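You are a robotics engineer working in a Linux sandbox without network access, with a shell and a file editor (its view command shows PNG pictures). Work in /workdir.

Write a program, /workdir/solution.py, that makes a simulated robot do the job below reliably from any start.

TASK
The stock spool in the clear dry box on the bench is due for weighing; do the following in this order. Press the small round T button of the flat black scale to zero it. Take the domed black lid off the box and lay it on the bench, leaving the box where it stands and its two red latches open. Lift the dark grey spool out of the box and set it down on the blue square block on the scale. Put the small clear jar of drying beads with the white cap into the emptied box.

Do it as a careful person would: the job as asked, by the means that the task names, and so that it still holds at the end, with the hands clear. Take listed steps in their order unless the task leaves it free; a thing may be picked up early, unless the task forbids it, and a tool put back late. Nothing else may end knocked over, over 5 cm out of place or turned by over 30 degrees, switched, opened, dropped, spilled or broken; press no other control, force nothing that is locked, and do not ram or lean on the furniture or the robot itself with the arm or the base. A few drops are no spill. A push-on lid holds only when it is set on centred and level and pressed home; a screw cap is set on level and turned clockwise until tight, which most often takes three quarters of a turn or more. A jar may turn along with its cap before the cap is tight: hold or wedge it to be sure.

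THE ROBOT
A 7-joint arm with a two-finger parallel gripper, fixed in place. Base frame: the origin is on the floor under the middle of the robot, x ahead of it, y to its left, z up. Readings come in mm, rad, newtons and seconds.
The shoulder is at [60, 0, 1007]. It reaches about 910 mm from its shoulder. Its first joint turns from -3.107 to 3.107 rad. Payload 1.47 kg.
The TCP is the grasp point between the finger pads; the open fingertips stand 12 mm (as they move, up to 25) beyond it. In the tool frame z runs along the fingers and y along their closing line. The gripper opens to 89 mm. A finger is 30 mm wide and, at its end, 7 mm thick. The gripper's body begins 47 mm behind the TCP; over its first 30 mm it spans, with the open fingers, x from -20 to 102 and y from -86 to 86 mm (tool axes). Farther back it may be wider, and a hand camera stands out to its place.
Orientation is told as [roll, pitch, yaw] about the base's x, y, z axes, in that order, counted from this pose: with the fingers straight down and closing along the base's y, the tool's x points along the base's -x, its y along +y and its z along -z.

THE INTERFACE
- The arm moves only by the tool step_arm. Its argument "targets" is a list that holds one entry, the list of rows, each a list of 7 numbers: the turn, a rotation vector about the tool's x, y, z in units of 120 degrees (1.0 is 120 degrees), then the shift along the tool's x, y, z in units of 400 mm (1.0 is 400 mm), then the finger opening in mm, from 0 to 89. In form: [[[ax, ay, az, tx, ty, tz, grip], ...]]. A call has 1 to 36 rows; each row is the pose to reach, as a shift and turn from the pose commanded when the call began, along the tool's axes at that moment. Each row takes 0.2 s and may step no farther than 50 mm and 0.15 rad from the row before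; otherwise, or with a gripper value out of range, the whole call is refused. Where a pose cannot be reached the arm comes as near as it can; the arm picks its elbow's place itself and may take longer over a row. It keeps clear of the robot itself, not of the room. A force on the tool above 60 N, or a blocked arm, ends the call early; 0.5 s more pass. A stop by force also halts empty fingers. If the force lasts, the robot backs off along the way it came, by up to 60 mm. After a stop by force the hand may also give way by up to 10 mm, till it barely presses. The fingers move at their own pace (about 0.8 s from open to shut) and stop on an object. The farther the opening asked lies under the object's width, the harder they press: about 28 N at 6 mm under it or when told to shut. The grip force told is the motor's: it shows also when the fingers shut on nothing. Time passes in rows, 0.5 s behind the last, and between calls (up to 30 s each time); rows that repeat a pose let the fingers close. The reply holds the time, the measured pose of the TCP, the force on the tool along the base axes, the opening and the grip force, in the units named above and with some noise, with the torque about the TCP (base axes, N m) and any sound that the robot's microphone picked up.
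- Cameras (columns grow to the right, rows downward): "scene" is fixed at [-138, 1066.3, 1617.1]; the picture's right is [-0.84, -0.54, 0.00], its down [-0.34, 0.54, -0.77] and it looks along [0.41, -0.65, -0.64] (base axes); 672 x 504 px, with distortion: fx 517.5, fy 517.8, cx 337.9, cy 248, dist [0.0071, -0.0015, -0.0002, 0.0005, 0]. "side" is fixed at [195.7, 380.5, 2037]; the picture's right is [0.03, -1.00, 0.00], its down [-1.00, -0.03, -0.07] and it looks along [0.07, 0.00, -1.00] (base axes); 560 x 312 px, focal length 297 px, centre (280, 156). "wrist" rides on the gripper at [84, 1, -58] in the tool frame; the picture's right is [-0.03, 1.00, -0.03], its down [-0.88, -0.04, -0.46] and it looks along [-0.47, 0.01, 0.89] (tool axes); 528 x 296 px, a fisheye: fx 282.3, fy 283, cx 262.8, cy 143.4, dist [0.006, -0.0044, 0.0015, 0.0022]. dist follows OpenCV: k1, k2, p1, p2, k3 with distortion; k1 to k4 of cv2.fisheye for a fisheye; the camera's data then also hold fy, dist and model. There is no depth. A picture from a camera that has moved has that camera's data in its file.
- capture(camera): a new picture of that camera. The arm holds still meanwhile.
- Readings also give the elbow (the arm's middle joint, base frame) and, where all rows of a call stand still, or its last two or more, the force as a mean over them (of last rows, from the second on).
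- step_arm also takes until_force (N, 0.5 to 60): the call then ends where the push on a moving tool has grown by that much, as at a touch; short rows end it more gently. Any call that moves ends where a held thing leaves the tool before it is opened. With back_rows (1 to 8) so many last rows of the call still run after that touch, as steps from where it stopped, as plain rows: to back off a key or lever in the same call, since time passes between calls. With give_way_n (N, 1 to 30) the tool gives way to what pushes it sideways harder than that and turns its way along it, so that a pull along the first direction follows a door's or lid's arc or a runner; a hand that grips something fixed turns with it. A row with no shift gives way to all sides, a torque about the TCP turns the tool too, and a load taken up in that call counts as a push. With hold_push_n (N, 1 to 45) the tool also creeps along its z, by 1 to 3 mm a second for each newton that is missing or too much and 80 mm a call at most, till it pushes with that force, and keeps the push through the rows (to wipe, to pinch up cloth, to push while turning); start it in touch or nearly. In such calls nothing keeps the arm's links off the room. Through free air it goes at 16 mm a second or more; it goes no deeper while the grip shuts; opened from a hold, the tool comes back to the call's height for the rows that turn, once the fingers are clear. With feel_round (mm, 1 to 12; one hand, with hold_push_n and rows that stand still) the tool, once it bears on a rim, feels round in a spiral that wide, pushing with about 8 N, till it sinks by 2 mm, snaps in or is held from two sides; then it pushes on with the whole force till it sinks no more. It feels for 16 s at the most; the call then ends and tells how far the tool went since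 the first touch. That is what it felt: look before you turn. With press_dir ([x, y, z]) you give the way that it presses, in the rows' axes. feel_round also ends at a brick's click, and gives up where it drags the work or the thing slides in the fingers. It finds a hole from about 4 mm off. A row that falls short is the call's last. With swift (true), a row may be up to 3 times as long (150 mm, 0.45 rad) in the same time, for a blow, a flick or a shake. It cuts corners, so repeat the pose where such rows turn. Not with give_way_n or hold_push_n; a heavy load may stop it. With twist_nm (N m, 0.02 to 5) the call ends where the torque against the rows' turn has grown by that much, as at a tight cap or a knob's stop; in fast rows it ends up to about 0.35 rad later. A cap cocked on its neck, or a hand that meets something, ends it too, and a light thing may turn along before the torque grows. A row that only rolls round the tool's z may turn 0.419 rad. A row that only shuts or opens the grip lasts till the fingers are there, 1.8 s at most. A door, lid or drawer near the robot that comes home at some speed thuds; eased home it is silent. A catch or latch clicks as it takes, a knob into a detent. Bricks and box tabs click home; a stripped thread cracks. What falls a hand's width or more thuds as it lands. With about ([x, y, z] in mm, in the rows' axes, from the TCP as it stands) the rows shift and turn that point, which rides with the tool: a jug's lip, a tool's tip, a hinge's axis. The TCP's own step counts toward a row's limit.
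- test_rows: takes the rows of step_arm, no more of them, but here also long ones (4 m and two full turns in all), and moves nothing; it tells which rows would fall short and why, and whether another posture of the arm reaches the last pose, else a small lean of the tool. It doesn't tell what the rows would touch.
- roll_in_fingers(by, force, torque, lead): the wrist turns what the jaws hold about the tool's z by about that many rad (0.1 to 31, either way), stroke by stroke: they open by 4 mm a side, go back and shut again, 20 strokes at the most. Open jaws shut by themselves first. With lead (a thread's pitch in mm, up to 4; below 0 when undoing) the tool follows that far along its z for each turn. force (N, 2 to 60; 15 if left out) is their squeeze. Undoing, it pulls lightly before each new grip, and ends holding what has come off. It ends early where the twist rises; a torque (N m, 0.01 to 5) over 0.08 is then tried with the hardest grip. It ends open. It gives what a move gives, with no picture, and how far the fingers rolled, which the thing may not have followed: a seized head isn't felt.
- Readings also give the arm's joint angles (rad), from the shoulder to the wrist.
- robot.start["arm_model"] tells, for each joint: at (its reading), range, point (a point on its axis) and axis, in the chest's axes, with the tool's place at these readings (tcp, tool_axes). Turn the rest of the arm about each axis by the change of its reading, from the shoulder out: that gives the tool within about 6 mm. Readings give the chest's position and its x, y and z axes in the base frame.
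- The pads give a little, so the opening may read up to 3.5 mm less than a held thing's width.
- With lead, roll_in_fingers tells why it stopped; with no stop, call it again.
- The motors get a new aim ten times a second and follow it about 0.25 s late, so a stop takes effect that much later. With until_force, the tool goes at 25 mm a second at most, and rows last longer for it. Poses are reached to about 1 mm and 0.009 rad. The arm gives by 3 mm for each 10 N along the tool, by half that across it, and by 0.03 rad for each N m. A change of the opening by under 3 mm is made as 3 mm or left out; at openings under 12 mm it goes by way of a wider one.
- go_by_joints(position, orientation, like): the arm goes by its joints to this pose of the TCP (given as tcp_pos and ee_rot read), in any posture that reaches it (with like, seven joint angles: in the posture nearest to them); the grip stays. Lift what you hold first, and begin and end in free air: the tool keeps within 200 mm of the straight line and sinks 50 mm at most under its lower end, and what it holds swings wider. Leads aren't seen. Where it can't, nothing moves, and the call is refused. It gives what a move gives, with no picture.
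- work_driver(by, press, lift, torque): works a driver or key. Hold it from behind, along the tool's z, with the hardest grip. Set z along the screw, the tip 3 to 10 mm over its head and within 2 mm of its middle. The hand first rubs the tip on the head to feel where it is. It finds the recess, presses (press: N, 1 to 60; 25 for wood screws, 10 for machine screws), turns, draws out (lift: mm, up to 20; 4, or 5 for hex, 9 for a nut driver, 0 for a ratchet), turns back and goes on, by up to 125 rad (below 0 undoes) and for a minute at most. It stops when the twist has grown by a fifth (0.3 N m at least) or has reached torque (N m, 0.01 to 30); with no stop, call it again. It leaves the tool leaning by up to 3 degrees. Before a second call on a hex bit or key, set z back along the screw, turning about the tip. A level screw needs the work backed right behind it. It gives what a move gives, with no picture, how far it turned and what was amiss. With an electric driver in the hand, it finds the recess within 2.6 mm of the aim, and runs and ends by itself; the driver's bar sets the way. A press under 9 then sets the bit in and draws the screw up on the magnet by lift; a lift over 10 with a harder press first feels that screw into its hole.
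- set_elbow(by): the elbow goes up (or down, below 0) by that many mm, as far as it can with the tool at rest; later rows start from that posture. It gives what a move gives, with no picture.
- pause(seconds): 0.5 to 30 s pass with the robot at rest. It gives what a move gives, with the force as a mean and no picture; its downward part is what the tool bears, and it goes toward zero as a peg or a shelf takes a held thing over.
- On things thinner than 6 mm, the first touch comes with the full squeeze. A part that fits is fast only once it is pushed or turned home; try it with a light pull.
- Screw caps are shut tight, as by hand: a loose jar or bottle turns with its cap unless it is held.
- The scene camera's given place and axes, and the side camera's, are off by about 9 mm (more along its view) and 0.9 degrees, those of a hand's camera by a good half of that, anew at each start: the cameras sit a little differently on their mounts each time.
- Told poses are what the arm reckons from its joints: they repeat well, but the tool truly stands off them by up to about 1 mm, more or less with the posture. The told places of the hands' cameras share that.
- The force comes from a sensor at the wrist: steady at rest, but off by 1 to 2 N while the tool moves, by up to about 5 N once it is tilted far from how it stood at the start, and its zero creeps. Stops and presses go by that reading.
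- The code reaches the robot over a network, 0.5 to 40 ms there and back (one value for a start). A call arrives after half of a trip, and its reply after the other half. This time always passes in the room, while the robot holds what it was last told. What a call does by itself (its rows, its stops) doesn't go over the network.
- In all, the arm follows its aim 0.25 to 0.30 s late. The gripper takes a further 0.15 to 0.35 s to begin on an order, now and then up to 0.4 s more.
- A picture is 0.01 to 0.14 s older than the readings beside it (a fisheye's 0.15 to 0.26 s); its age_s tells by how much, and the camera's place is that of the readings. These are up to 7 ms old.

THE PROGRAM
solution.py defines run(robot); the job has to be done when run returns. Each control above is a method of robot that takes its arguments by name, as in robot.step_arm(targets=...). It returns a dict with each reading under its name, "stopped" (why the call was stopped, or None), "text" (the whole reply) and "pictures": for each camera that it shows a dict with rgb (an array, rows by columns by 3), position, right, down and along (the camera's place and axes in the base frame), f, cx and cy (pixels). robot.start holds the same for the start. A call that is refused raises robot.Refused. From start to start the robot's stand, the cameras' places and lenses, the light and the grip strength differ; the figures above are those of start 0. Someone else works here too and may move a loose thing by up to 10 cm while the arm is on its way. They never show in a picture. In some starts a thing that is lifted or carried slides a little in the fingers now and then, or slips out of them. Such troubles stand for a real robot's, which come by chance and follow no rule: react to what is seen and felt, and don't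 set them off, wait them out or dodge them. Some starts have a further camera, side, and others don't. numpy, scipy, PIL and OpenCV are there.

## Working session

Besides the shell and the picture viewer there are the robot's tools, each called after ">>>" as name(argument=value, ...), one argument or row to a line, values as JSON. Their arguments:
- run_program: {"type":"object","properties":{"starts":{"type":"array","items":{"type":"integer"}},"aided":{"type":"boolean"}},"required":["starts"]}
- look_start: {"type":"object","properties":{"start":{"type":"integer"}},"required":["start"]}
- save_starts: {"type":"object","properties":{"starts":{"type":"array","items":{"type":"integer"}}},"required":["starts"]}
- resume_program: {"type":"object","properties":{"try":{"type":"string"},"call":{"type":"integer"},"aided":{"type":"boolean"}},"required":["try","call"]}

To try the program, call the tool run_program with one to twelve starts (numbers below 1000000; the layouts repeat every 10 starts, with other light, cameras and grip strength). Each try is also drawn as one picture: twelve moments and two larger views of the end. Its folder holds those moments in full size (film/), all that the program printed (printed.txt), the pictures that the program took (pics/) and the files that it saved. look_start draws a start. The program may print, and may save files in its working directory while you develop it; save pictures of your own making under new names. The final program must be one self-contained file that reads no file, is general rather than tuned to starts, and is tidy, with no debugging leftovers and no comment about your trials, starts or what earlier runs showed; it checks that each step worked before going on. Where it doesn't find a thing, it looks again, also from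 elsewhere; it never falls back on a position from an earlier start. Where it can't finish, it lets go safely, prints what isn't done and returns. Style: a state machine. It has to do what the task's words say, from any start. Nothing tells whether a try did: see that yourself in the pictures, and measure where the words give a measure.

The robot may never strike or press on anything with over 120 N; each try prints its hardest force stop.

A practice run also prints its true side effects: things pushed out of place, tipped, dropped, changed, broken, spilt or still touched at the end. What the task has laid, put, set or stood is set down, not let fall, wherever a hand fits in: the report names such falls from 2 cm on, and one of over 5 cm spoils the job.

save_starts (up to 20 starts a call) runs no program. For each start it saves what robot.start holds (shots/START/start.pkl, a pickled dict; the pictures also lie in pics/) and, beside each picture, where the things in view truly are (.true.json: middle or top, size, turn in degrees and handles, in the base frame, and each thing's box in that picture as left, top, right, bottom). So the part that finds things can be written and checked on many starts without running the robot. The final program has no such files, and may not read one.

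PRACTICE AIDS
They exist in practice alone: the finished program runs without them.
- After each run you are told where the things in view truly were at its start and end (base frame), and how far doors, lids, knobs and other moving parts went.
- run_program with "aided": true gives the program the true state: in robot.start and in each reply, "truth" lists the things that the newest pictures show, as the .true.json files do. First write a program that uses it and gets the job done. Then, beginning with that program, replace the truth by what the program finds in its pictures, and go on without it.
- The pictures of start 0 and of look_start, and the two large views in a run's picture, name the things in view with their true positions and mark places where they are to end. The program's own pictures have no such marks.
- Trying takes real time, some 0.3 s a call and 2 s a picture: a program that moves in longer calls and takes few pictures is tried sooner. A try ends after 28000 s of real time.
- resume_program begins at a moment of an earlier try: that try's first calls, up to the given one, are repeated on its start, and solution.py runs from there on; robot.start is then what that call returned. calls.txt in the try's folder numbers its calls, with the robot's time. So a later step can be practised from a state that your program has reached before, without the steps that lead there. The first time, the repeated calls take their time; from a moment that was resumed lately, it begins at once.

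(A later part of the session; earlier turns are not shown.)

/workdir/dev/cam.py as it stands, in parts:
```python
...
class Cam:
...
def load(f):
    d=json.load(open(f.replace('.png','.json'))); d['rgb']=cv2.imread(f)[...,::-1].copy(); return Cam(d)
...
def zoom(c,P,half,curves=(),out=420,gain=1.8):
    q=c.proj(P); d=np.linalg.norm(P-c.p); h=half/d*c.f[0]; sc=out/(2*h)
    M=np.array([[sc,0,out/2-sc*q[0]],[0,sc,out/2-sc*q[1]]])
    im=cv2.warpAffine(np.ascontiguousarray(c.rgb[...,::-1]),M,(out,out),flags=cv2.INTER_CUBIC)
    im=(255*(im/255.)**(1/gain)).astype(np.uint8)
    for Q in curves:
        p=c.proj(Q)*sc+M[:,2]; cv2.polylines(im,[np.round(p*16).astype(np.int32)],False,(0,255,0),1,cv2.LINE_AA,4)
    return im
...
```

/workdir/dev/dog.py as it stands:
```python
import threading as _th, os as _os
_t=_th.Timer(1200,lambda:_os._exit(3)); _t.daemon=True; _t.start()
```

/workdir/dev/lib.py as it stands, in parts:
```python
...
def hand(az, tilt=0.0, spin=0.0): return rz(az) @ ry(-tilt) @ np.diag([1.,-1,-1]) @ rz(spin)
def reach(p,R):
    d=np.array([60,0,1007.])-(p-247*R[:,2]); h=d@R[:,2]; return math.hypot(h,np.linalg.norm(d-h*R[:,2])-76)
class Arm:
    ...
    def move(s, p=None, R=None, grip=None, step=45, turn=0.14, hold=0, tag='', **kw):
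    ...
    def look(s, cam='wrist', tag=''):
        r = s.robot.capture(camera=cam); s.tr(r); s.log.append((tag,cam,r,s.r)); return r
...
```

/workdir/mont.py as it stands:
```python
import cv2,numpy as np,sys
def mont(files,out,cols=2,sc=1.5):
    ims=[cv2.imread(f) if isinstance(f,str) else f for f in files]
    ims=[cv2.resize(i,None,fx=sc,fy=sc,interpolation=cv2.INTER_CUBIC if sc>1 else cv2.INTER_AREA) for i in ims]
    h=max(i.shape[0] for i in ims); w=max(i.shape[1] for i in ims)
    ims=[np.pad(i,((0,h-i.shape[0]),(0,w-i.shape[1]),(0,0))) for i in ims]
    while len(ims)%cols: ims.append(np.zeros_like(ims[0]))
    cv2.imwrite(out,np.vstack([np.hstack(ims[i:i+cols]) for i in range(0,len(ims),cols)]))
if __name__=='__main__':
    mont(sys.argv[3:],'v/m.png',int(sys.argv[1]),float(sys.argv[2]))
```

```bash
cd /workdir; for s in 9 8 4; do grep -E "^grip" runs/009_start$s/printed.txt | sed -E 's/.*\] [0-9.]+ ([0-9.]+) \[[-0-9., ]*\] F.*/\1/' | while read t; do grep -m1 " $t s" runs/009_start$s/calls.txt; done | tr '\n' ';'; echo; done
cat > dev/e7.py <<'E'
def run(robot):
    A=Arm(robot); A.grip=0; A.look(); A.say=lambda *a:0
    p=A.p.copy(); R=A.R.copy()
    for h in list(range(4,100,8))+[110,130]:
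        A.move(p+Z*h,R,step=4); t=A.T['rear dry box lid']
        print(A.r['t'],h,np.round(np.array(t['centre'])-A.p),t['tilt'],t['foot_top_z'][0],A.F[2],A.r['moment'],A.gap,A.r['grip_force'],A.r.get('heard',''))
    A.look(); A.look('scene')
E
cat dev/dog.py dev/lib.py dev/e7.py > solution.py
python3 - <<'E'
import pickle,sys
sys.path.insert(0,'/workdir')
from mont import mont
ims=[]
for s in (2,5,10,9):
    L=pickle.load(open(f'/workdir/runs/009_start{s}/log.pkl','rb'))
    for tag,cam,r,_ in L:
        if tag in (('zero',) if s!=9 else ('lid gripped','lid up','lid low','spool beside','jar near','jar gripped')) or (s==2 and tag in('jar over','jar down','end')): ims.append(r['pictures'][cam]['rgb'][...,::-1])
mont(ims,'/workdir/v/m.png',3,1)
E
```

```text
30 48.1 s step_arm;48 74.5 s step_arm;71 112.7 s step_arm;
30 49.0 s step_arm;48 76.2 s step_arm;71 113.3 s step_arm;
30 48.1 s step_arm;
```

View /workdir/v/m.png

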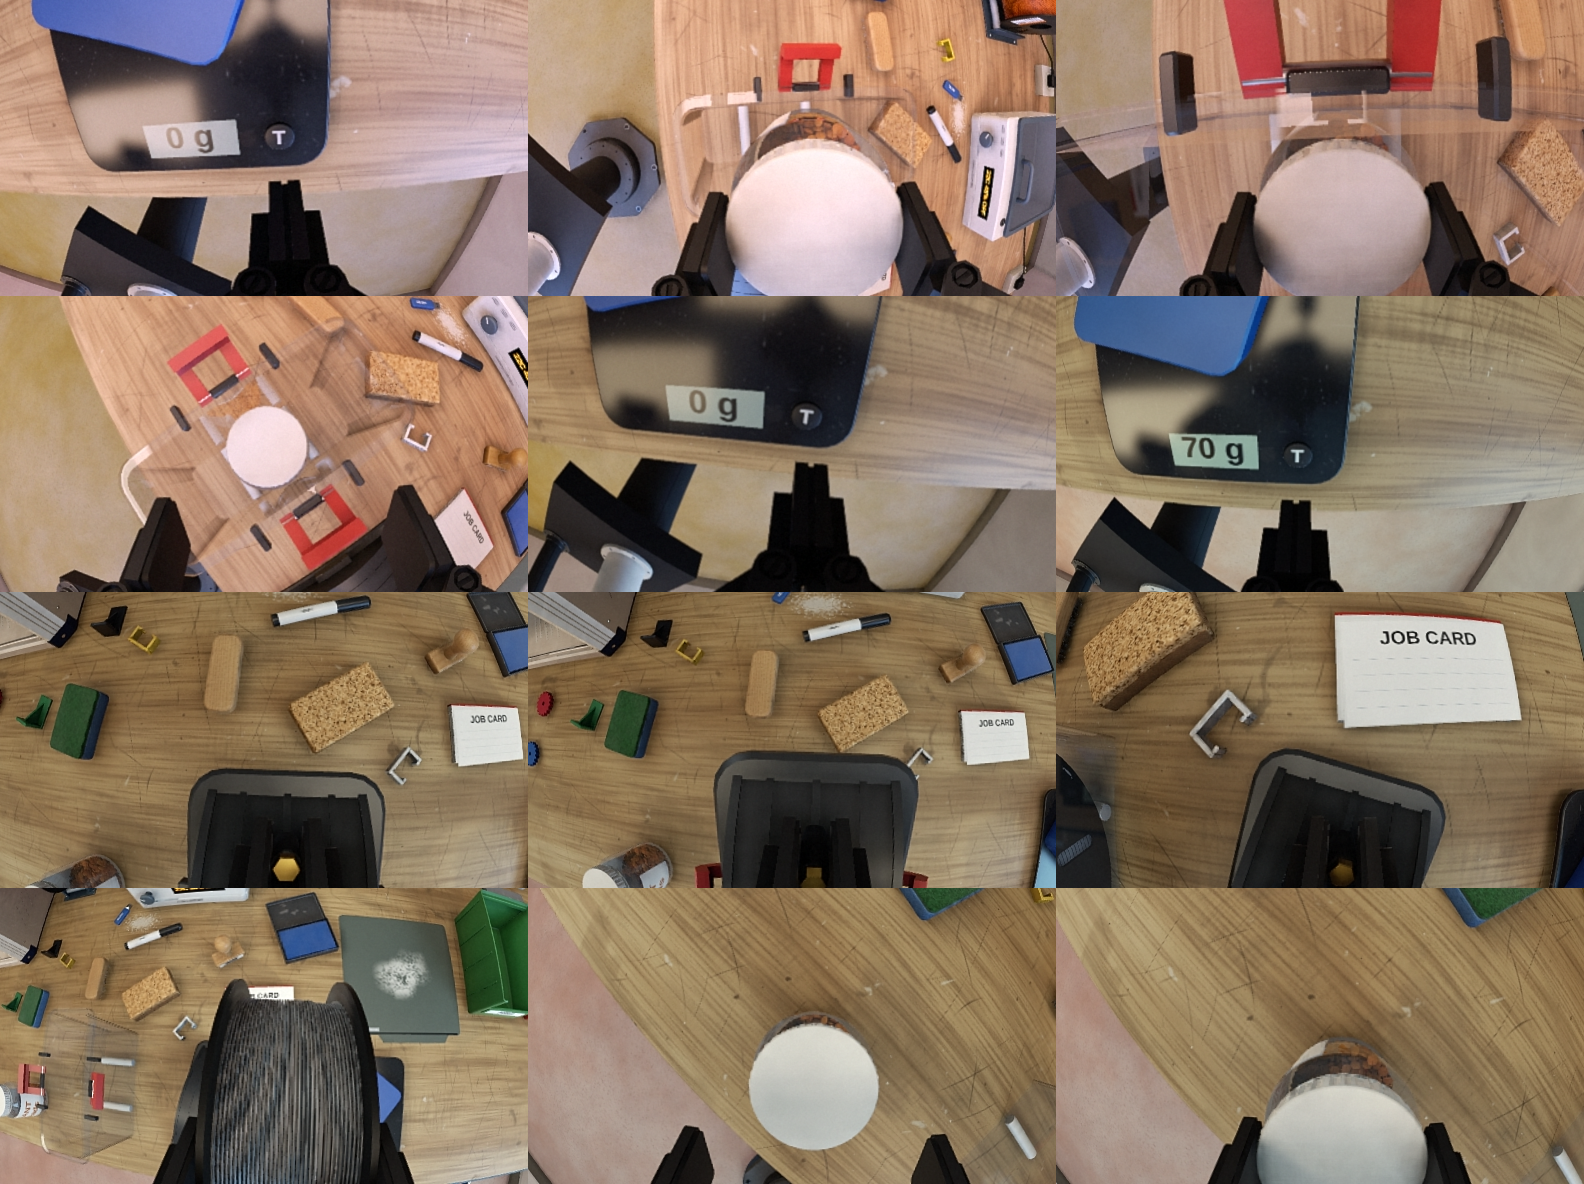

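```bash
cd /workdir; ls; ls dev runs; cat dev/dog.py; cat dev/lib.py; cat dev/e5.py
```

```text
c0.pkl
dev
mont.py
pics
pl.sh
runs
shots
solution.py
start0
t1.py
t2.py
tl.py
truth.py
v
dev:
ba.py
cam.py
dog.py
e1.py
e2.py
e3.py
e4.py
e5.py
e6.py
e7.py
lib.py

runs:
002_start0
003_start0
004_start0
005_start0
006_start4
007_start1
007_start14
008_start1
009_start10
009_start11
009_start2
009_start3
009_start4
009_start5
009_start6
009_start7
009_start8
009_start9
import threading as _th, os as _os
_t=_th.Timer(1200,lambda:_os._exit(3)); _t.daemon=True; _t.start()
import math, pickle
import numpy as np, cv2
from scipy.spatial.transform import Rotation as Rot
DOWN = np.diag([-1.0, 1.0, -1.0]); Z=np.array([0,0,1.]); rad=math.radians
def rz(a): return Rot.from_euler('z', a).as_matrix()
def ry(a): return Rot.from_euler('y', a).as_matrix()
def rx(a): return Rot.from_euler('x', a).as_matrix()
def hand(az, tilt=0.0, spin=0.0): return rz(az) @ ry(-tilt) @ np.diag([1.,-1,-1]) @ rz(spin)
def reach(p,R):
    d=np.array([60,0,1007.])-(p-247*R[:,2]); h=d@R[:,2]; return math.hypot(h,np.linalg.norm(d-h*R[:,2])-76)
class Arm:
    def __init__(s, robot):
        s.robot = robot; s.take(robot.start); s.grip = min(89.0, round(s.gap)); s.log=[]
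        s.T={}
        s.tr(robot.start)
    def tr(s,r):
        for t in r.get('truth') or []:
            s.T[t['name']+('' if 'centre' in t else ' top')]=t
    def take(s, r):
        s.r = r; s.p = np.array(r['tcp_pos']); s.R = Rot.from_euler('xyz', r['ee_rot']).as_matrix() @ DOWN
        s.gap = r['finger_gap']; s.F = np.array(r['wrist_force'])
    def say(s, tag=''):
        r=s.r
        ex={k:v for k,v in r.items() if k not in('stopped','text','t','tcp_pos','ee_rot','wrist_force','moment','finger_gap','grip_force','joint angles','elbow','chest position','chest axes','truth','pictures',"joints allow a turn about the tool's z of",'stops so far')}
        print(tag, r['t'], r['tcp_pos'], 'F', r['wrist_force'], 'M', r['moment'], 'gap', r['finger_gap'], r['grip_force'], 'q', np.round(r['joint angles'],1), (r['stopped'] or '')[:60], ex or '')
    def move(s, p=None, R=None, grip=None, step=45, turn=0.14, hold=0, tag='', **kw):
        p = s.p if p is None else np.array(p, float); R = s.R if R is None else R
        if grip is not None: s.grip = grip
        for _ in range(12):
            d = s.R.T @ (p - s.p); w = Rot.from_matrix(s.R.T @ R).as_rotvec()
            n = max(1, math.ceil(np.linalg.norm(d)/step), math.ceil(np.linalg.norm(w)/turn))
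            m = min(n, 36-hold)
            rows = [[*(w*k/n/math.radians(120)), *(d*k/n/400), s.grip] for k in range(1, m+1)]
            if m==n: rows += [rows[-1]]*hold
            r = s.robot.step_arm(targets=[[[float(x) for x in q] for q in rows]], **kw); s.take(r); s.tr(r)
            if r['stopped'] or m == n or any('out of reach' in k for k in r): break
        s.say(f'{tag} reach {reach(p,R):.0f} err {np.round(s.p-p,1)} {Rot.from_matrix(s.R.T@R).magnitude():.3f}')
        return r
    def pause(s,t=0.5,tag='pause'):
        s.take(s.robot.pause(seconds=t)); s.say(tag)
    def look(s, cam='wrist', tag=''):
        r = s.robot.capture(camera=cam); s.tr(r); s.log.append((tag,cam,r,s.r)); return r
    def show(s,*names):
        for n in names: t=s.T.get(n,{}); print('   >>',n,{k:v for k,v in t.items() if k in('centre','top','yaw','tilt','foot_top_z','now','size')})
    def save(s): pickle.dump(s.log, open('log.pkl','wb'))
def run(robot):
    A=Arm(robot)
    try: go(A)
    finally: A.save(); print(' '*2600)
def tipz(g): return math.sqrt(55**2-(g/2-9)**2)-30
def go(A):
    w=A.r['pictures']['wrist']; cp=A.R.T@(w['position']-A.p); ca=A.R.T@w['along']
    A.log.append(('start','wrist',A.r,A.r))
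    def view(t,az,tilt,d,tag,**k):
        R=hand(az,rad(tilt)); p=t-R@ca*d-R@cp
        for _ in range(40):
            if reach(p,R)>625: e=(p-[60,0,0])*[1,1,0]; p=p-8*e/np.linalg.norm(e)
        A.move(p,R,hold=3,tag=tag,**k); A.look(tag=tag)
    C=lambda n: np.array(A.T[n].get('centre',A.T[n].get('top')))
    A.log+=[('start',c,A.r,A.r) for c in A.r['pictures'] if c!='wrist'][:0]
    box=C('filament spool'); ya=math.radians(A.T['filament spool']['yaw']); bench=box[2]-108
    u=np.array([math.cos(ya),math.sin(ya),0]); v=np.array([-u[1],u[0],0]); o=box*[1,1,0]+Z*bench
    for a in (80,50,20):
        a=rad(a); A.move([60+440*math.cos(a),440*math.sin(a),1280],hand(a,rad(38)),hold=3,tag='sweep'); A.look(tag='sweep')
    mid=o-v*200+u*30
    for da,t in ((-70,52),(-45,8),(45,8),(75,52)): view(mid,ya+rad(da),t,430,'calib')
    view(C('kitchen scale tare button')+u*60+v*40,ya,30,290,'scale')
    b=C('kitchen scale tare button'); R=hand(ya)
    A.move(b+Z*85,R,grip=0,hold=4); A.look(tag='button')
    b=C('kitchen scale tare button')
    A.move(b+Z*38,R)
    A.move(b+Z*18,R,until_force=7,step=1.5,tag='press')
    A.move(b+Z*85,R); A.pause(2.5); A.look(tag='zero')
    A.move(b+Z*300,hand(ya,rad(30)),grip=89)
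    view(o+Z*180,ya,36,230,'box')
    o=C('rear dry box lid')*[1,1,0]+Z*bench
    R=hand(ya,rad(32))
    g=o+u*90+Z*212-R[:,2]*25
    A.move(g+Z*55,R,grip=40,hold=3); A.look(tag='port')
    A.move(g,R,until_force=3,step=4,tag='onto port')
    A.move(grip=0,hold=3,tag='grip'); A.look(tag='lid gripped')
    A.move(g+Z*12,step=1.5,tag='pull')
    A.move(g+Z*60,R,step=10,hold=3,tag='lifted'); A.look(tag='lid up'); A.show('rear dry box lid')
    q=g-v*225-u*20
    A.move(q+Z*60,R,step=25,tag='over')
    A.move(q-Z*150,R,step=25,hold=3,tag='low'); A.look(tag='lid low'); A.show('rear dry box lid')
    if A.gap<5: A.look('scene'); A.move(A.p+Z*200-u*100,hold=3); A.look(tag='lost'); A.show('rear dry box lid'); return
    A.move(q-Z*185,R,until_force=3,step=2,tag='lid down')
    A.move(grip=35,hold=2); A.move(A.p+Z*50,step=15)
    A.move(q+Z*70-u*100,R,grip=89,hold=3); A.look(tag='lid laid'); A.show('rear dry box lid')
    view(o+Z*180,ya,36,210,'spool')
    box=C('filament spool')
    R=hand(ya,rad(34))
    g=box+Z*76+u*8-R[:,2]*19.5
    A.move(g+Z*45,R,hold=3); A.look(tag='spool near')
    A.move(g,R,until_force=4,step=5,tag='onto spool')
    A.move(grip=50,hold=3,tag='grip'); A.look(tag='spool gripped')
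    g=A.p.copy()
    A.move(g+Z*20,R,step=3,tag='pull')
    A.move(g+Z*215,R,step=15,hold=3,tag='lifted'); A.look(tag='spool up'); A.show('filament spool')
    q=C('weighing riser top')+(g-box)+Z*100
    A.move((q+v*130)*[1,1,0]+Z*A.p[2],R,step=25,hold=3,tag='beside'); A.look(tag='spool beside'); A.show('filament spool')
    if A.gap<60: A.look('scene'); A.show('filament spool'); return
    q=C('weighing riser top')+(g-box)+Z*100
    A.move(q+Z*60,R,step=25)
    A.move(q+Z*25,R,step=20,hold=3,tag='low'); A.look(tag='spool low'); A.show('filament spool')
    if A.gap<60: A.look('scene'); A.show('filament spool'); return
    A.move(q-Z*15,R,until_force=10,step=1.5,tag='spool down'); A.pause()
    A.move(grip=89,hold=2); A.move(A.p+Z*60,step=15)
    view(q-Z*80,ya,45,260,'spool set'); A.show('filament spool','weighing riser top')
    view(o+Z*180,ya,36,210,'empty')
    j=C('desiccant jar')+Z*68; az=math.atan2(j[1],j[0]-60)
    view(j,az,40,230,'jar')
    j=C('desiccant jar')+Z*68; az=math.atan2(j[1],j[0]-60); e=np.array([math.cos(az),math.sin(az),0])
    th=rad(21); R=hand(az,th); g=j-Z*16+e*3-R[:,2]*19
    A.move(g-R[:,2]*50,R,hold=3,tag='jar near'); A.look(tag='jar near'); A.show('desiccant jar')
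    if np.linalg.norm(C('desiccant jar')+Z*68-j)>3:
        j=C('desiccant jar')+Z*68; g=j-Z*16+e*3-R[:,2]*19; A.move(g-R[:,2]*50,R,hold=3,tag='jar near again')
    A.move(g,R,until_force=4,step=5,tag='onto jar')
    A.move(grip=50,hold=3,tag='grip'); A.look(tag='jar gripped'); A.show('desiccant jar')
    R=A.R.copy(); off=R.T@(C('desiccant jar')-Z*64-A.p); up=R.T@Z
    A.move(g+Z*30-e*15,R,step=5,tag='pull')
    A.move(g+Z*230-e*180,R,step=20,hold=3,tag='lifted'); A.look(tag='jar up'); A.show('desiccant jar')
    R=rz(ya+math.pi/2-az)@R
    R2=Rot.from_rotvec(-v*rad(16)).as_matrix()@R
    A.move(o-u*80+Z*235-R2@off,R2,step=25,turn=0.1,tag='turned')
    A.move(o-u*10+Z*200-R2@off,R2,step=15,hold=3,tag='over'); A.look(tag='jar over'); A.show('desiccant jar')
    if A.gap<60: A.look('scene'); A.show('desiccant jar'); return
    o=(C('rear dry box left latch')-v*80)*[1,1,0]+Z*bench
    d=(C('desiccant jar')-o)@v; err=[-5,-3,0,3,5][int(abs(A.robot.start['tcp_pos'][0])*10)%5]; print('lateral',d,err); o=o-v*d+v*err
    A.move(o-u*10+Z*150-R2@off,R2,step=3,until_force=4,tag='enter')
    if A.r['stopped']:
        A.move(A.p+Z*10); o=o-v*err; A.move(A.p-v*err); A.move(o-u*10+Z*150-R2@off,R2,step=3,until_force=4,tag='enter2')
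    A.move(o+Z*60-R@off,R,step=5,until_force=3,tag='along'); A.pause(); A.look(tag='jar in'); A.show('desiccant jar')
    A.move(o-Z*5-R@off,R,step=3,until_force=4,tag='jar down'); A.pause(); A.look(tag='jar down'); A.look('scene'); A.show('desiccant jar')
    A.move(grip=85,hold=2); A.move(A.p+Z*60-u*10,step=10); A.move(A.p+Z*70-u*40,step=20)
    view(o+Z*180,ya+1,36,200,'end'); A.show('desiccant jar','rear dry box')
```

```bash
cd /workdir; cat dev/cam.py; cat dev/ba.py; cat dev/e7.py; cat mont.py; nproc; python3 -c "import cv2,scipy,numpy;print(cv2.__version__,scipy.__version__,numpy.__version__)"
```

```text
import numpy as np, cv2, json
from scipy.spatial.transform import Rotation as Rot
class Cam:
    def __init__(s,d):
        s.p=np.array(d['position'],float); M=np.array([d['right'],d['down'],d['along']],float).T
        U,_,V=np.linalg.svd(M); s.R=U@V
        s.f=np.array([d['f'],d.get('fy',d['f'])]); s.c=np.array([d['cx'],d['cy']]); s.k=np.array(d.get('dist',[0]*5),float); s.fish=d.get('model')=='fisheye'
        s.rgb=d.get('rgb')
    def proj(s,P):
        q=(np.asarray(P,float)-s.p)@s.R
        if s.fish:
            r=np.hypot(q[...,0],q[...,1])+1e-9; t=np.arctan2(r,q[...,2]); t2=t*t; k=s.k
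            m=q[...,:2]*(t*(1+t2*(k[0]+t2*(k[1]+t2*(k[2]+t2*k[3]))))/r)[...,None]
        else:
            m=q[...,:2]/q[...,2:]; r2=(m**2).sum(-1,keepdims=True); m=m*(1+r2*(s.k[0]+r2*s.k[1]))
        return m*s.f+s.c
    def ray(s,px):
        m=(np.asarray(px,float)-s.c)/s.f; r=np.linalg.norm(m,axis=-1,keepdims=True)+1e-12; k=s.k
        t=r.copy()
        if s.fish:
            for _ in range(8): t2=t*t; t=r/(1+t2*(k[0]+t2*(k[1]+t2*(k[2]+t2*k[3]))))
            q=np.concatenate([m/r*np.sin(t),np.cos(t)],-1)
        else:
            for _ in range(8): t2=t*t; t=r/(1+t2*(k[0]+t2*k[1]))
            q=np.concatenate([m/r*t,np.ones_like(t)],-1); q/=np.linalg.norm(q,axis=-1,keepdims=True)
        return q@s.R.T
    def at(s,px,z):
        d=s.ray(px); return s.p+d*((z-s.p[2])/d[...,2:])
def load(f):
    d=json.load(open(f.replace('.png','.json'))); d['rgb']=cv2.imread(f)[...,::-1].copy(); return Cam(d)
def draw(c,curves,sc=2,gain=1.0,col=(0,255,0)):
    im=cv2.resize(c.rgb[...,::-1],None,fx=sc,fy=sc,interpolation=cv2.INTER_CUBIC)
    im=(255*(im/255.)**(1/gain)).astype(np.uint8)
    for P in curves:
        q=(c.proj(P)+0.5)*sc-0.5
        cv2.polylines(im,[np.round(q*16).astype(np.int32)],False,col,1,cv2.LINE_AA,4)
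    return im
def zoom(c,P,half,curves=(),out=420,gain=1.8):
    q=c.proj(P); d=np.linalg.norm(P-c.p); h=half/d*c.f[0]; sc=out/(2*h)
    M=np.array([[sc,0,out/2-sc*q[0]],[0,sc,out/2-sc*q[1]]])
    im=cv2.warpAffine(np.ascontiguousarray(c.rgb[...,::-1]),M,(out,out),flags=cv2.INTER_CUBIC)
    im=(255*(im/255.)**(1/gain)).astype(np.uint8)
    for Q in curves:
        p=c.proj(Q)*sc+M[:,2]; cv2.polylines(im,[np.round(p*16).astype(np.int32)],False,(0,255,0),1,cv2.LINE_AA,4)
    return im
def circ(c,n,r,k=40):
    n=np.array(n,float); n/=np.linalg.norm(n); a=np.cross(n,[0.3,0.9,0.1]); a/=np.linalg.norm(a); b=np.cross(n,a); t=np.linspace(0,2*np.pi,k)[:,None]
    return np.array(c)+r*(a*np.cos(t)+b*np.sin(t))
def boxe(lo,hi):
    x0,y0,z0=lo;x1,y1,z1=hi
    return [np.array([[x0,y0,z],[x1,y0,z],[x1,y1,z],[x0,y1,z],[x0,y0,z]],float) for z in (z0,z1)]+[np.array([[x,y,z0],[x,y,z1]],float) for x in(x0,x1) for y in (y0,y1)]
import pickle, numpy as np, cv2, itertools
from cam import *
from scipy.optimize import least_squares
DOWN=np.diag([-1.,1,-1])
def pose(r): return np.array(r['tcp_pos']),Rot.from_euler('xyz',r['ee_rot']).as_matrix()@DOWN
def corrected(c,x):
    import copy; d=copy.copy(c); d.p=c.p+c.R@x[:3]; d.R=c.R@Rot.from_rotvec(x[3:6]).as_matrix()
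    if len(x)>6: d.f=c.f*(1+x[6]); d.c=c.c+x[7:9]
    return d
def feats(c):
    g=cv2.cvtColor(c.rgb,cv2.COLOR_RGB2GRAY); g=cv2.createCLAHE(2.0,(4,4)).apply(g)
    k,d=cv2.SIFT_create(2500,contrastThreshold=0.015,enable_precise_upscale=True).detectAndCompute(g,None)
    return np.array([q.pt for q in k]),d
def epi(a,b,pa,pb):
    ra,rb=a.ray(pa),b.ray(pb); t=b.p-a.p; t=t/np.linalg.norm(t)
    na,nb=np.cross(t,ra),np.cross(t,rb)
    return (na*rb).sum(1)/np.sqrt((na**2).sum(1)+(nb**2).sum(1))*a.f[0]
def matches(C):
    F=[feats(c) for c in C]; M=[]
    for i,j in itertools.combinations(range(len(C)),2):
        if np.linalg.norm(C[i].p-C[j].p)<25: continue
        m=[a for a,b in cv2.BFMatcher().knnMatch(F[i][1],F[j][1],k=2) if a.distance<0.75*b.distance]
        if len(m)<8: continue
        pa=F[i][0][[a.queryIdx for a in m]]; pb=F[j][0][[a.trainIdx for a in m]]
        ok=(abs(epi(C[i],C[j],pa,pb))<8)&(np.linalg.norm(pa-pb,axis=1)>3)
        if ok.sum()>=8: M.append((i,j,pa[ok],pb[ok]))
    return M
def calib(C,M,n=6):
    sg=np.array([4,4,5,.008,.008,.008,.01,3,3])[:n]
    def res(x):
        D=[corrected(c,x) for c in C]
        return np.concatenate([epi(D[i],D[j],a,b) for i,j,a,b in M]+[0.3*x/sg])
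    r=least_squares(res,np.zeros(n),loss='soft_l1',f_scale=0.5,x_scale=sg)
    r=least_squares(res,r.x,loss='cauchy',f_scale=0.4,x_scale=sg)
    cov=np.linalg.inv(r.jac.T@r.jac)*0.09
    print('n',len(r.fun),'med0',np.median(abs(res(np.zeros(n)))).round(3),'med',np.median(abs(r.fun)).round(3),np.round(r.x,4),np.round(np.sqrt(np.diag(cov)),4))
    return r.x
def tri(C,px):
    A=np.zeros((3,3)); b=np.zeros(3)
    for c,p in zip(C,px): d=c.ray(p); P=np.eye(3)-np.outer(d,d); A+=P; b+=P@c.p
    return np.linalg.solve(A,b)
def run(robot):
    A=Arm(robot); A.grip=0; A.look(); A.say=lambda *a:0
    p=A.p.copy(); R=A.R.copy()
    for h in list(range(4,100,8))+[110,130]:
        A.move(p+Z*h,R,step=4); t=A.T['rear dry box lid']
        print(A.r['t'],h,np.round(np.array(t['centre'])-A.p),t['tilt'],t['foot_top_z'][0],A.F[2],A.r['moment'],A.gap,A.r['grip_force'],A.r.get('heard',''))
    A.look(); A.look('scene')
import cv2,numpy as np,sys
def mont(files,out,cols=2,sc=1.5):
    ims=[cv2.imread(f) if isinstance(f,str) else f for f in files]
    ims=[cv2.resize(i,None,fx=sc,fy=sc,interpolation=cv2.INTER_CUBIC if sc>1 else cv2.INTER_AREA) for i in ims]
    h=max(i.shape[0] for i in ims); w=max(i.shape[1] for i in ims)
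    ims=[np.pad(i,((0,h-i.shape[0]),(0,w-i.shape[1]),(0,0))) for i in ims]
    while len(ims)%cols: ims.append(np.zeros_like(ims[0]))
    cv2.imwrite(out,np.vstack([np.hstack(ims[i:i+cols]) for i in range(0,len(ims),cols)]))
if __name__=='__main__':
    mont(sys.argv[3:],'v/m.png',int(sys.argv[1]),float(sys.argv[2]))
2
4.12.0 1.16.1 2.3.5
```

>>> resume_program(
  try="009_start9",
  call=30,
  aided=true,
)

```text
start 9: the program ran to its end; ended at 63 s after 17 calls; force stops 0; side effects: drybox3 lid is still touched; picture: runs/010_start9/film.png
truly, at the start (base frame, mm): kitchen scale tare button middle [591.0, 130.0, 867.0], slid to -0.0 (shut 0.0, open 2.0); rear dry box middle [330.0, 598.0, 935.0], turned -49.0 degrees; filament spool middle [330.0, 598.0, 956.0], turned 41.0 degrees; weighing riser top [642.0, 254.0, 895.0], turned -91.0 degrees; desiccant jar middle [129.0, 755.0, 912.0], turned -49.0 degrees; rear dry box right latch middle [382.0, 538.0, 1028.0], turned to 60.0 degrees (shut 0.0, open 60.0); rear dry box lid middle [330.0, 598.0, 1051.0], turned -49.0 degrees; rear dry box left latch middle [278.0, 658.0, 1028.0], turned to 60.0 degrees (shut 0.0, open 60.0)
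truly, at the end (base frame, mm): kitchen scale tare button middle [591.0, 130.0, 867.0], slid to -0.0 (shut 0.0, open 2.0); rear dry box middle [330.0, 598.0, 935.0], turned -49.0 degrees; filament spool middle [330.0, 598.0, 956.0], turned -131.0 degrees; weighing riser top [642.0, 254.0, 895.0], turned -91.0 degrees; desiccant jar middle [129.0, 755.0, 912.0], turned -49.0 degrees; rear dry box lid middle [344.0, 609.0, 1120.0], turned -50.0 degrees; rear dry box right latch middle [382.0, 538.0, 1028.0], turned to 60.0 degrees (shut 0.0, open 60.0); rear dry box left latch middle [278.0, 659.0, 1028.0], turned to 60.0 degrees (shut 0.0, open 60.0); jar lid middle [129.0, 755.0, 972.0], turned -49.0 degrees; sanding block middle [519.0, 678.0, 863.0], turned -18.0 degrees; nail brush middle [456.0, 805.0, 865.0], turned -143.0 degrees; marker pen middle [606.0, 778.0, 857.0], turned -32.0 degrees; dryer heat dial middle [653.0, 823.0, 910.0], turned to -50.0 degrees (shut -50.0, open 50.0); rubber stamp middle [681.0, 615.0, 887.0], turned -20.0 degrees; printed clip middle [420.0, 936.0, 856.0], turned 99.0 degrees; sponge middle [275.0, 928.0, 864.0]
truly, parts that move: kitchen scale tare button slides from 0 (shut) to 2 (open) mm: -0 at the start, -0 to 0.9 on the way, -0 at the end; rear dry box right latch turns from 0 (shut) to 60 (open) degrees: 60 at the start, 60 to 60 on the way, 60 at the end; rear dry box left latch turns from 0 (shut) to 60 (open) degrees: 60 at the start, 60 to 60 on the way, 60 at the end; tool drawer slides from 0 (shut) to 380 (open) mm: 41.1 at the start, 41.1 to 41.1 on the way, 41.1 at the end; spares drawer slides from 0 (shut) to 380 (open) mm: 0 at the start, 0 to 0 on the way, 0 at the end; dryer heat dial turns from -50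 (shut) to 50 (open) degrees: -50 at the start, -50 to -50 on the way, -50 at the end
48.8 4 [-58. -50. -31.] 0 1022.0 -3.7 [0.02, 0.02, 0.0] 12.8 23.6 
50.2 12 [-57. -49. -38.] 5 1022.0 -1.0 [-0.08, -0.04, -0.06] 12.8 24.3 pop
51.1 20 [-57. -49. -40.] 6 1022.0 -1.7 [-0.09, -0.01, -0.02] 12.8 23.8 
52.2 28 [-56. -49. -42.] 8 1022.0 -2.0 [0.03, 0.02, -0.01] 12.8 24.4 
53.4 36 [-56. -47. -47.] 11 1022.0 -0.9 [-0.04, 0.01, -0.01] 12.8 24.2 
54.3 44 [-55. -47. -50.] 13 1022.0 -0.5 [-0.07, 0.03, -0.02] 12.8 24.1 
55.4 52 [-54. -46. -53.] 15 1022.0 -0.8 [-0.02, 0.02, -0.01] 12.8 23.9 
56.6 60 [-53. -45. -58.] 18 1022.0 -0.9 [-0.05, 0.09, -0.03] 12.8 24.2 
57.5 68 [-52. -44. -60.] 20 1022.0 -1.1 [0.0, -0.03, -0.03] 12.8 24.2 
58.6 76 [-51. -42. -63.] 23 1022.0 -1.2 [-0.06, -0.09, -0.07] 12.8 22.9 
59.8 84 [-49. -42. -67.] 26 1022.0 -0.6 [-0.04, 0.04, -0.02] 12.8 23.8 
60.8 92 [-48. -41. -70.] 28 1023.0 -1.7 [0.01, -0.04, -0.03] 12.8 23.9 
62.3 110 [-45. -38. -75.] 32 1028.0 -1.6 [0.0, -0.03, -0.02] 12.8 23.7 
63.3 130 [-44. -38. -76.] 33 1030.0 -1.2 [-0.03, 0.04, -0.01] 12.8 23.5
```

```bash
cd /workdir; cat > dev/L.py <<'E'
import pickle,sys,numpy as np,cv2
sys.path.insert(0,'/workdir'); sys.path.insert(0,'/workdir/dev')
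from mont import mont
RUNS={1:'007_start1',**{k:f'009_start{k}' for k in range(2,12)}}
_c={}
def log(k):
    if k not in _c: _c[k]=pickle.load(open(f'/workdir/runs/{RUNS.get(k,k)}/log.pkl','rb'))
    return _c[k]
def get(k,tag):
    return [(r['pictures'][c],{t['name']+('' if 'centre' in t else ' top'):t for t in r.get('truth',[])},rd) for t_,c,r,rd in log(k) if t_==tag]
def gam(rgb,g=1.4): return (255*(rgb[...,::-1]/255.)**(1/g)).astype(np.uint8)
E
python3 - <<'E'
import sys; sys.path.insert(0,'dev')
from L import *
ims=[]
for k in (2,7,10):
    ims+=[gam(p['rgb'],1) for p,_,_ in get(k,'sweep')]
for k in (2,7,10):
    ims+=[gam(get(k,t)[0][0]['rgb'],1) for t in ('scale','button','box')]
mont(ims,'v/m.png',3,1.0)
E
```

```text
(no output)
```

View /workdir/v/m.png

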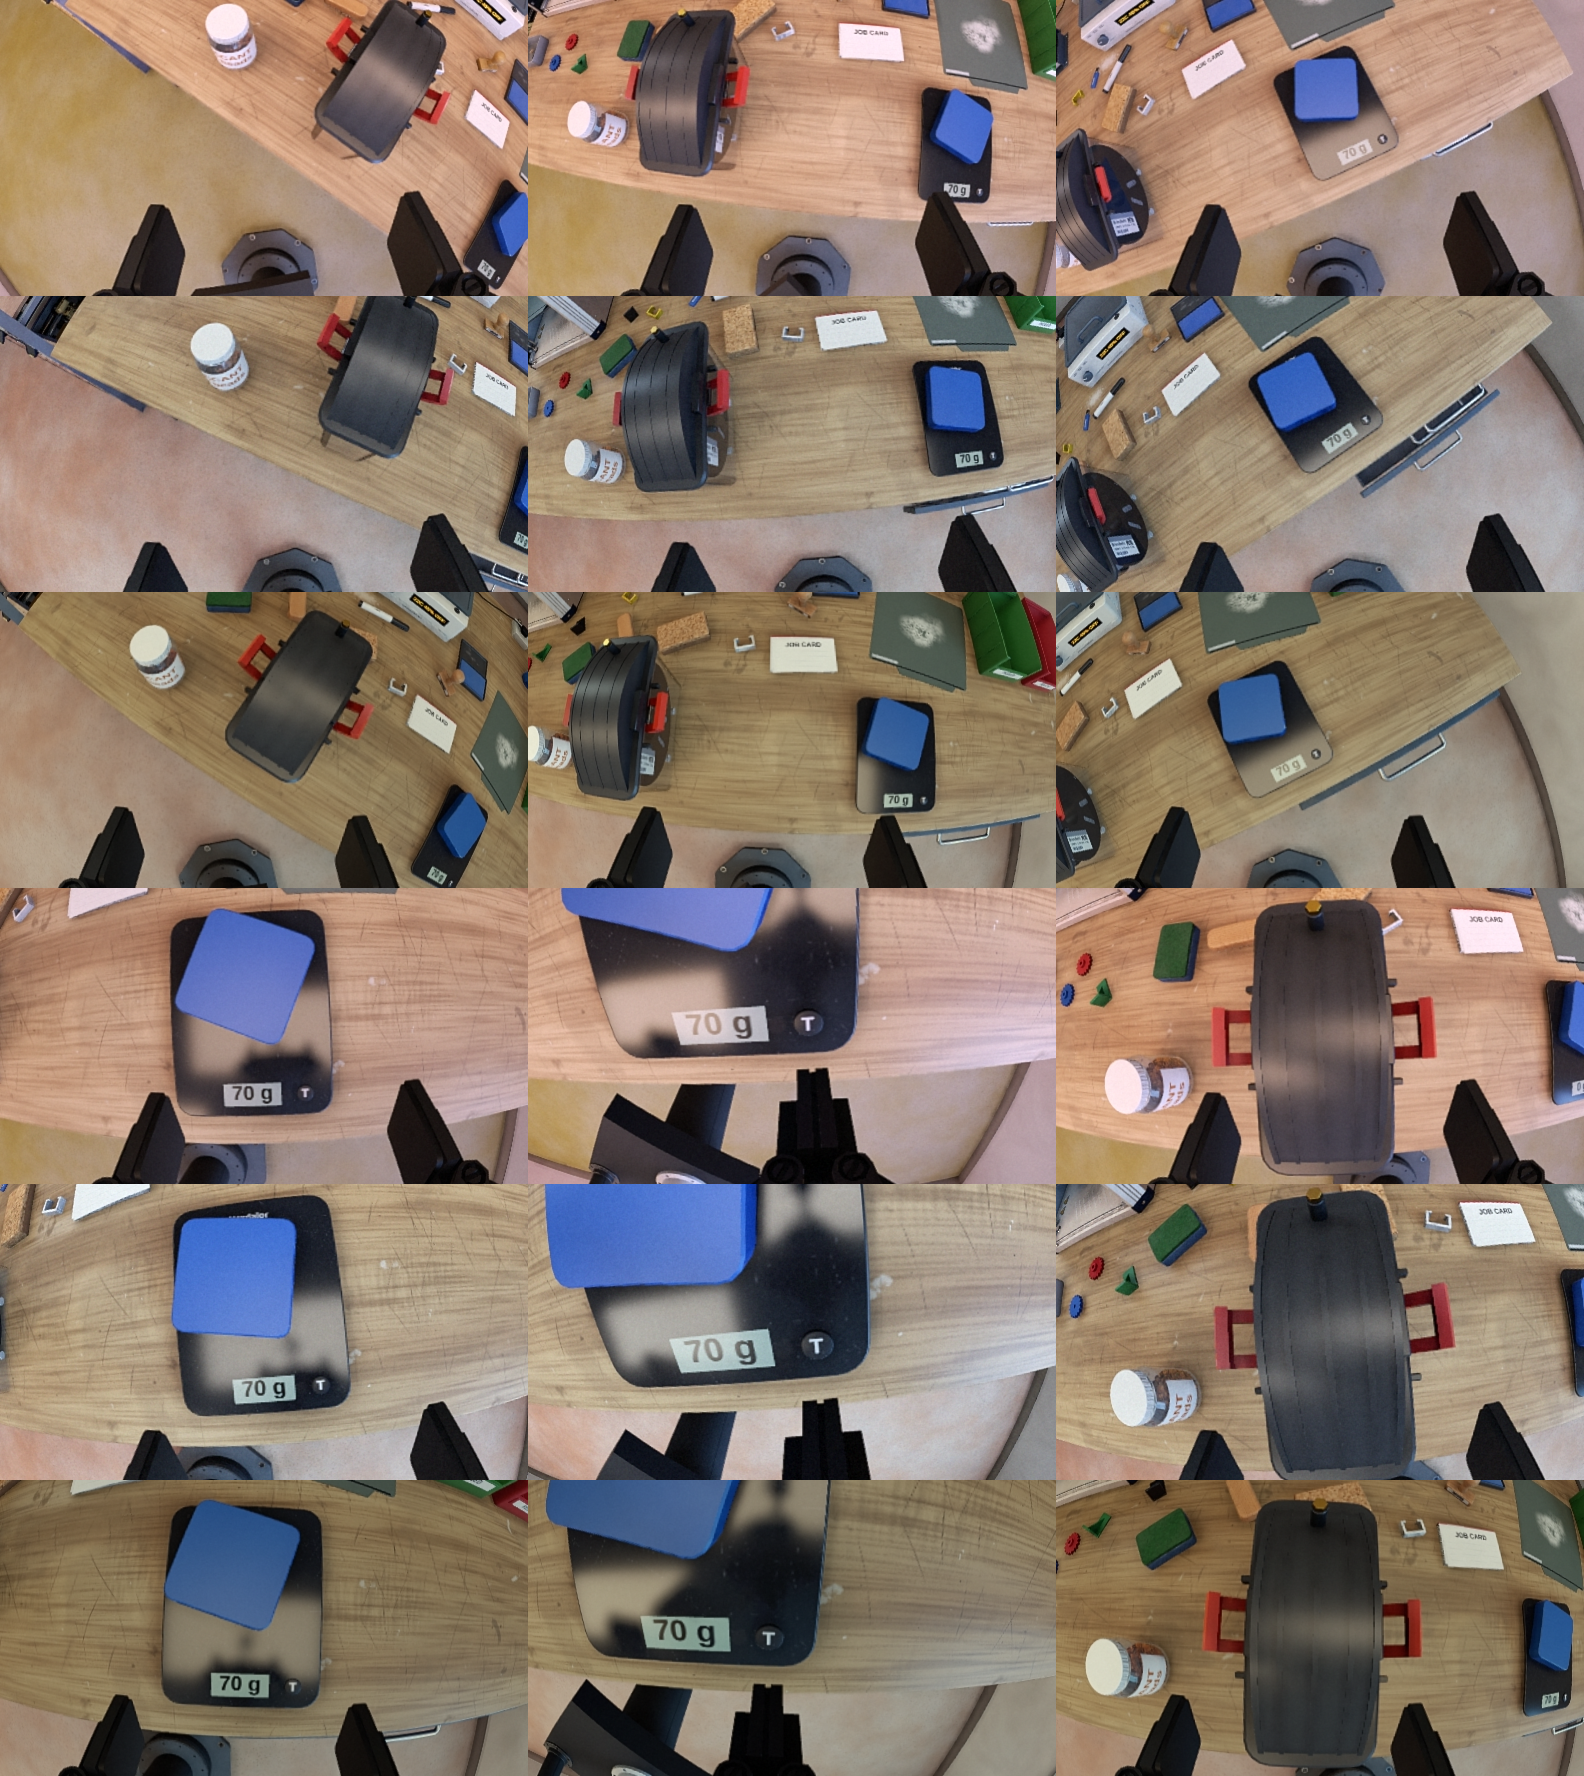

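```bash
cd /workdir; sed -n 20,32p runs/009_start9/calls.txt | cut -c1-100; python3 - <<'E'
import sys; sys.path.insert(0,'dev')
from L import *
from cam import *
from lib import *
ims=[]
for k in range(1,11):
    p,T,_=get(k,'box')[0]
    b=np.array(T['rear dry box lid']['centre']); ya=rad(T['rear dry box lid']['yaw']+90); u=np.array([math.cos(ya),math.sin(ya),0]); v=np.cross(Z,u)
    post=b+u*85+Z*18
    print(k,np.round([(post-[60,0,0])@u,(post-[60,0,0])@v]),[round(reach(post-20*hand(ya+rad(a),rad(t))[:,2],hand(ya+rad(a),rad(t)))) for a,t in ((0,32),(45,35),(45,50),(60,50),(70,55),(90,60),(60,75))])
    if k in (7,10):
        for tag,i in (('port',0),('lid gripped',0),('calib',3)):
            c=Cam(get(k,tag)[i][0]); ims.append(zoom(c,post,45,out=380,gain=2.2))
mont(ims,'v/m.png',3,1.0)
E
```

```text
20 30.5 s step_arm
21 31.4 s step_arm
22 34.4 s pause
23 34.4 s capture
24 36.1 s step_arm
25 40.9 s step_arm
26 40.9 s capture
27 42.8 s step_arm
28 42.8 s capture
29 46.1 s step_arm
30 48.1 s step_arm
31 48.1 s capture
32 50.2 s step_arm
1 [609. 274.] [537, 521, 464, 491, 504, 565, 435]
2 [654. 244.] [564, 556, 500, 530, 546, 609, 475]
3 [646. 216.] [543, 539, 485, 517, 534, 600, 464]
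4 [684. 288.] [600, 587, 533, 561, 574, 636, 508]
5 [654. 189.] [541, 542, 489, 523, 542, 609, 472]
6 [713. 218.] [604, 603, 550, 583, 600, 666, 532]
7 [693. 203.] [582, 583, 529, 563, 581, 648, 511]
8 [676. 288.] [601, 587, 531, 559, 572, 633, 504]
9 [681. 274.] [595, 584, 529, 558, 572, 634, 505]
10 [641. 243.] [552, 544, 488, 518, 533, 597, 463]
```

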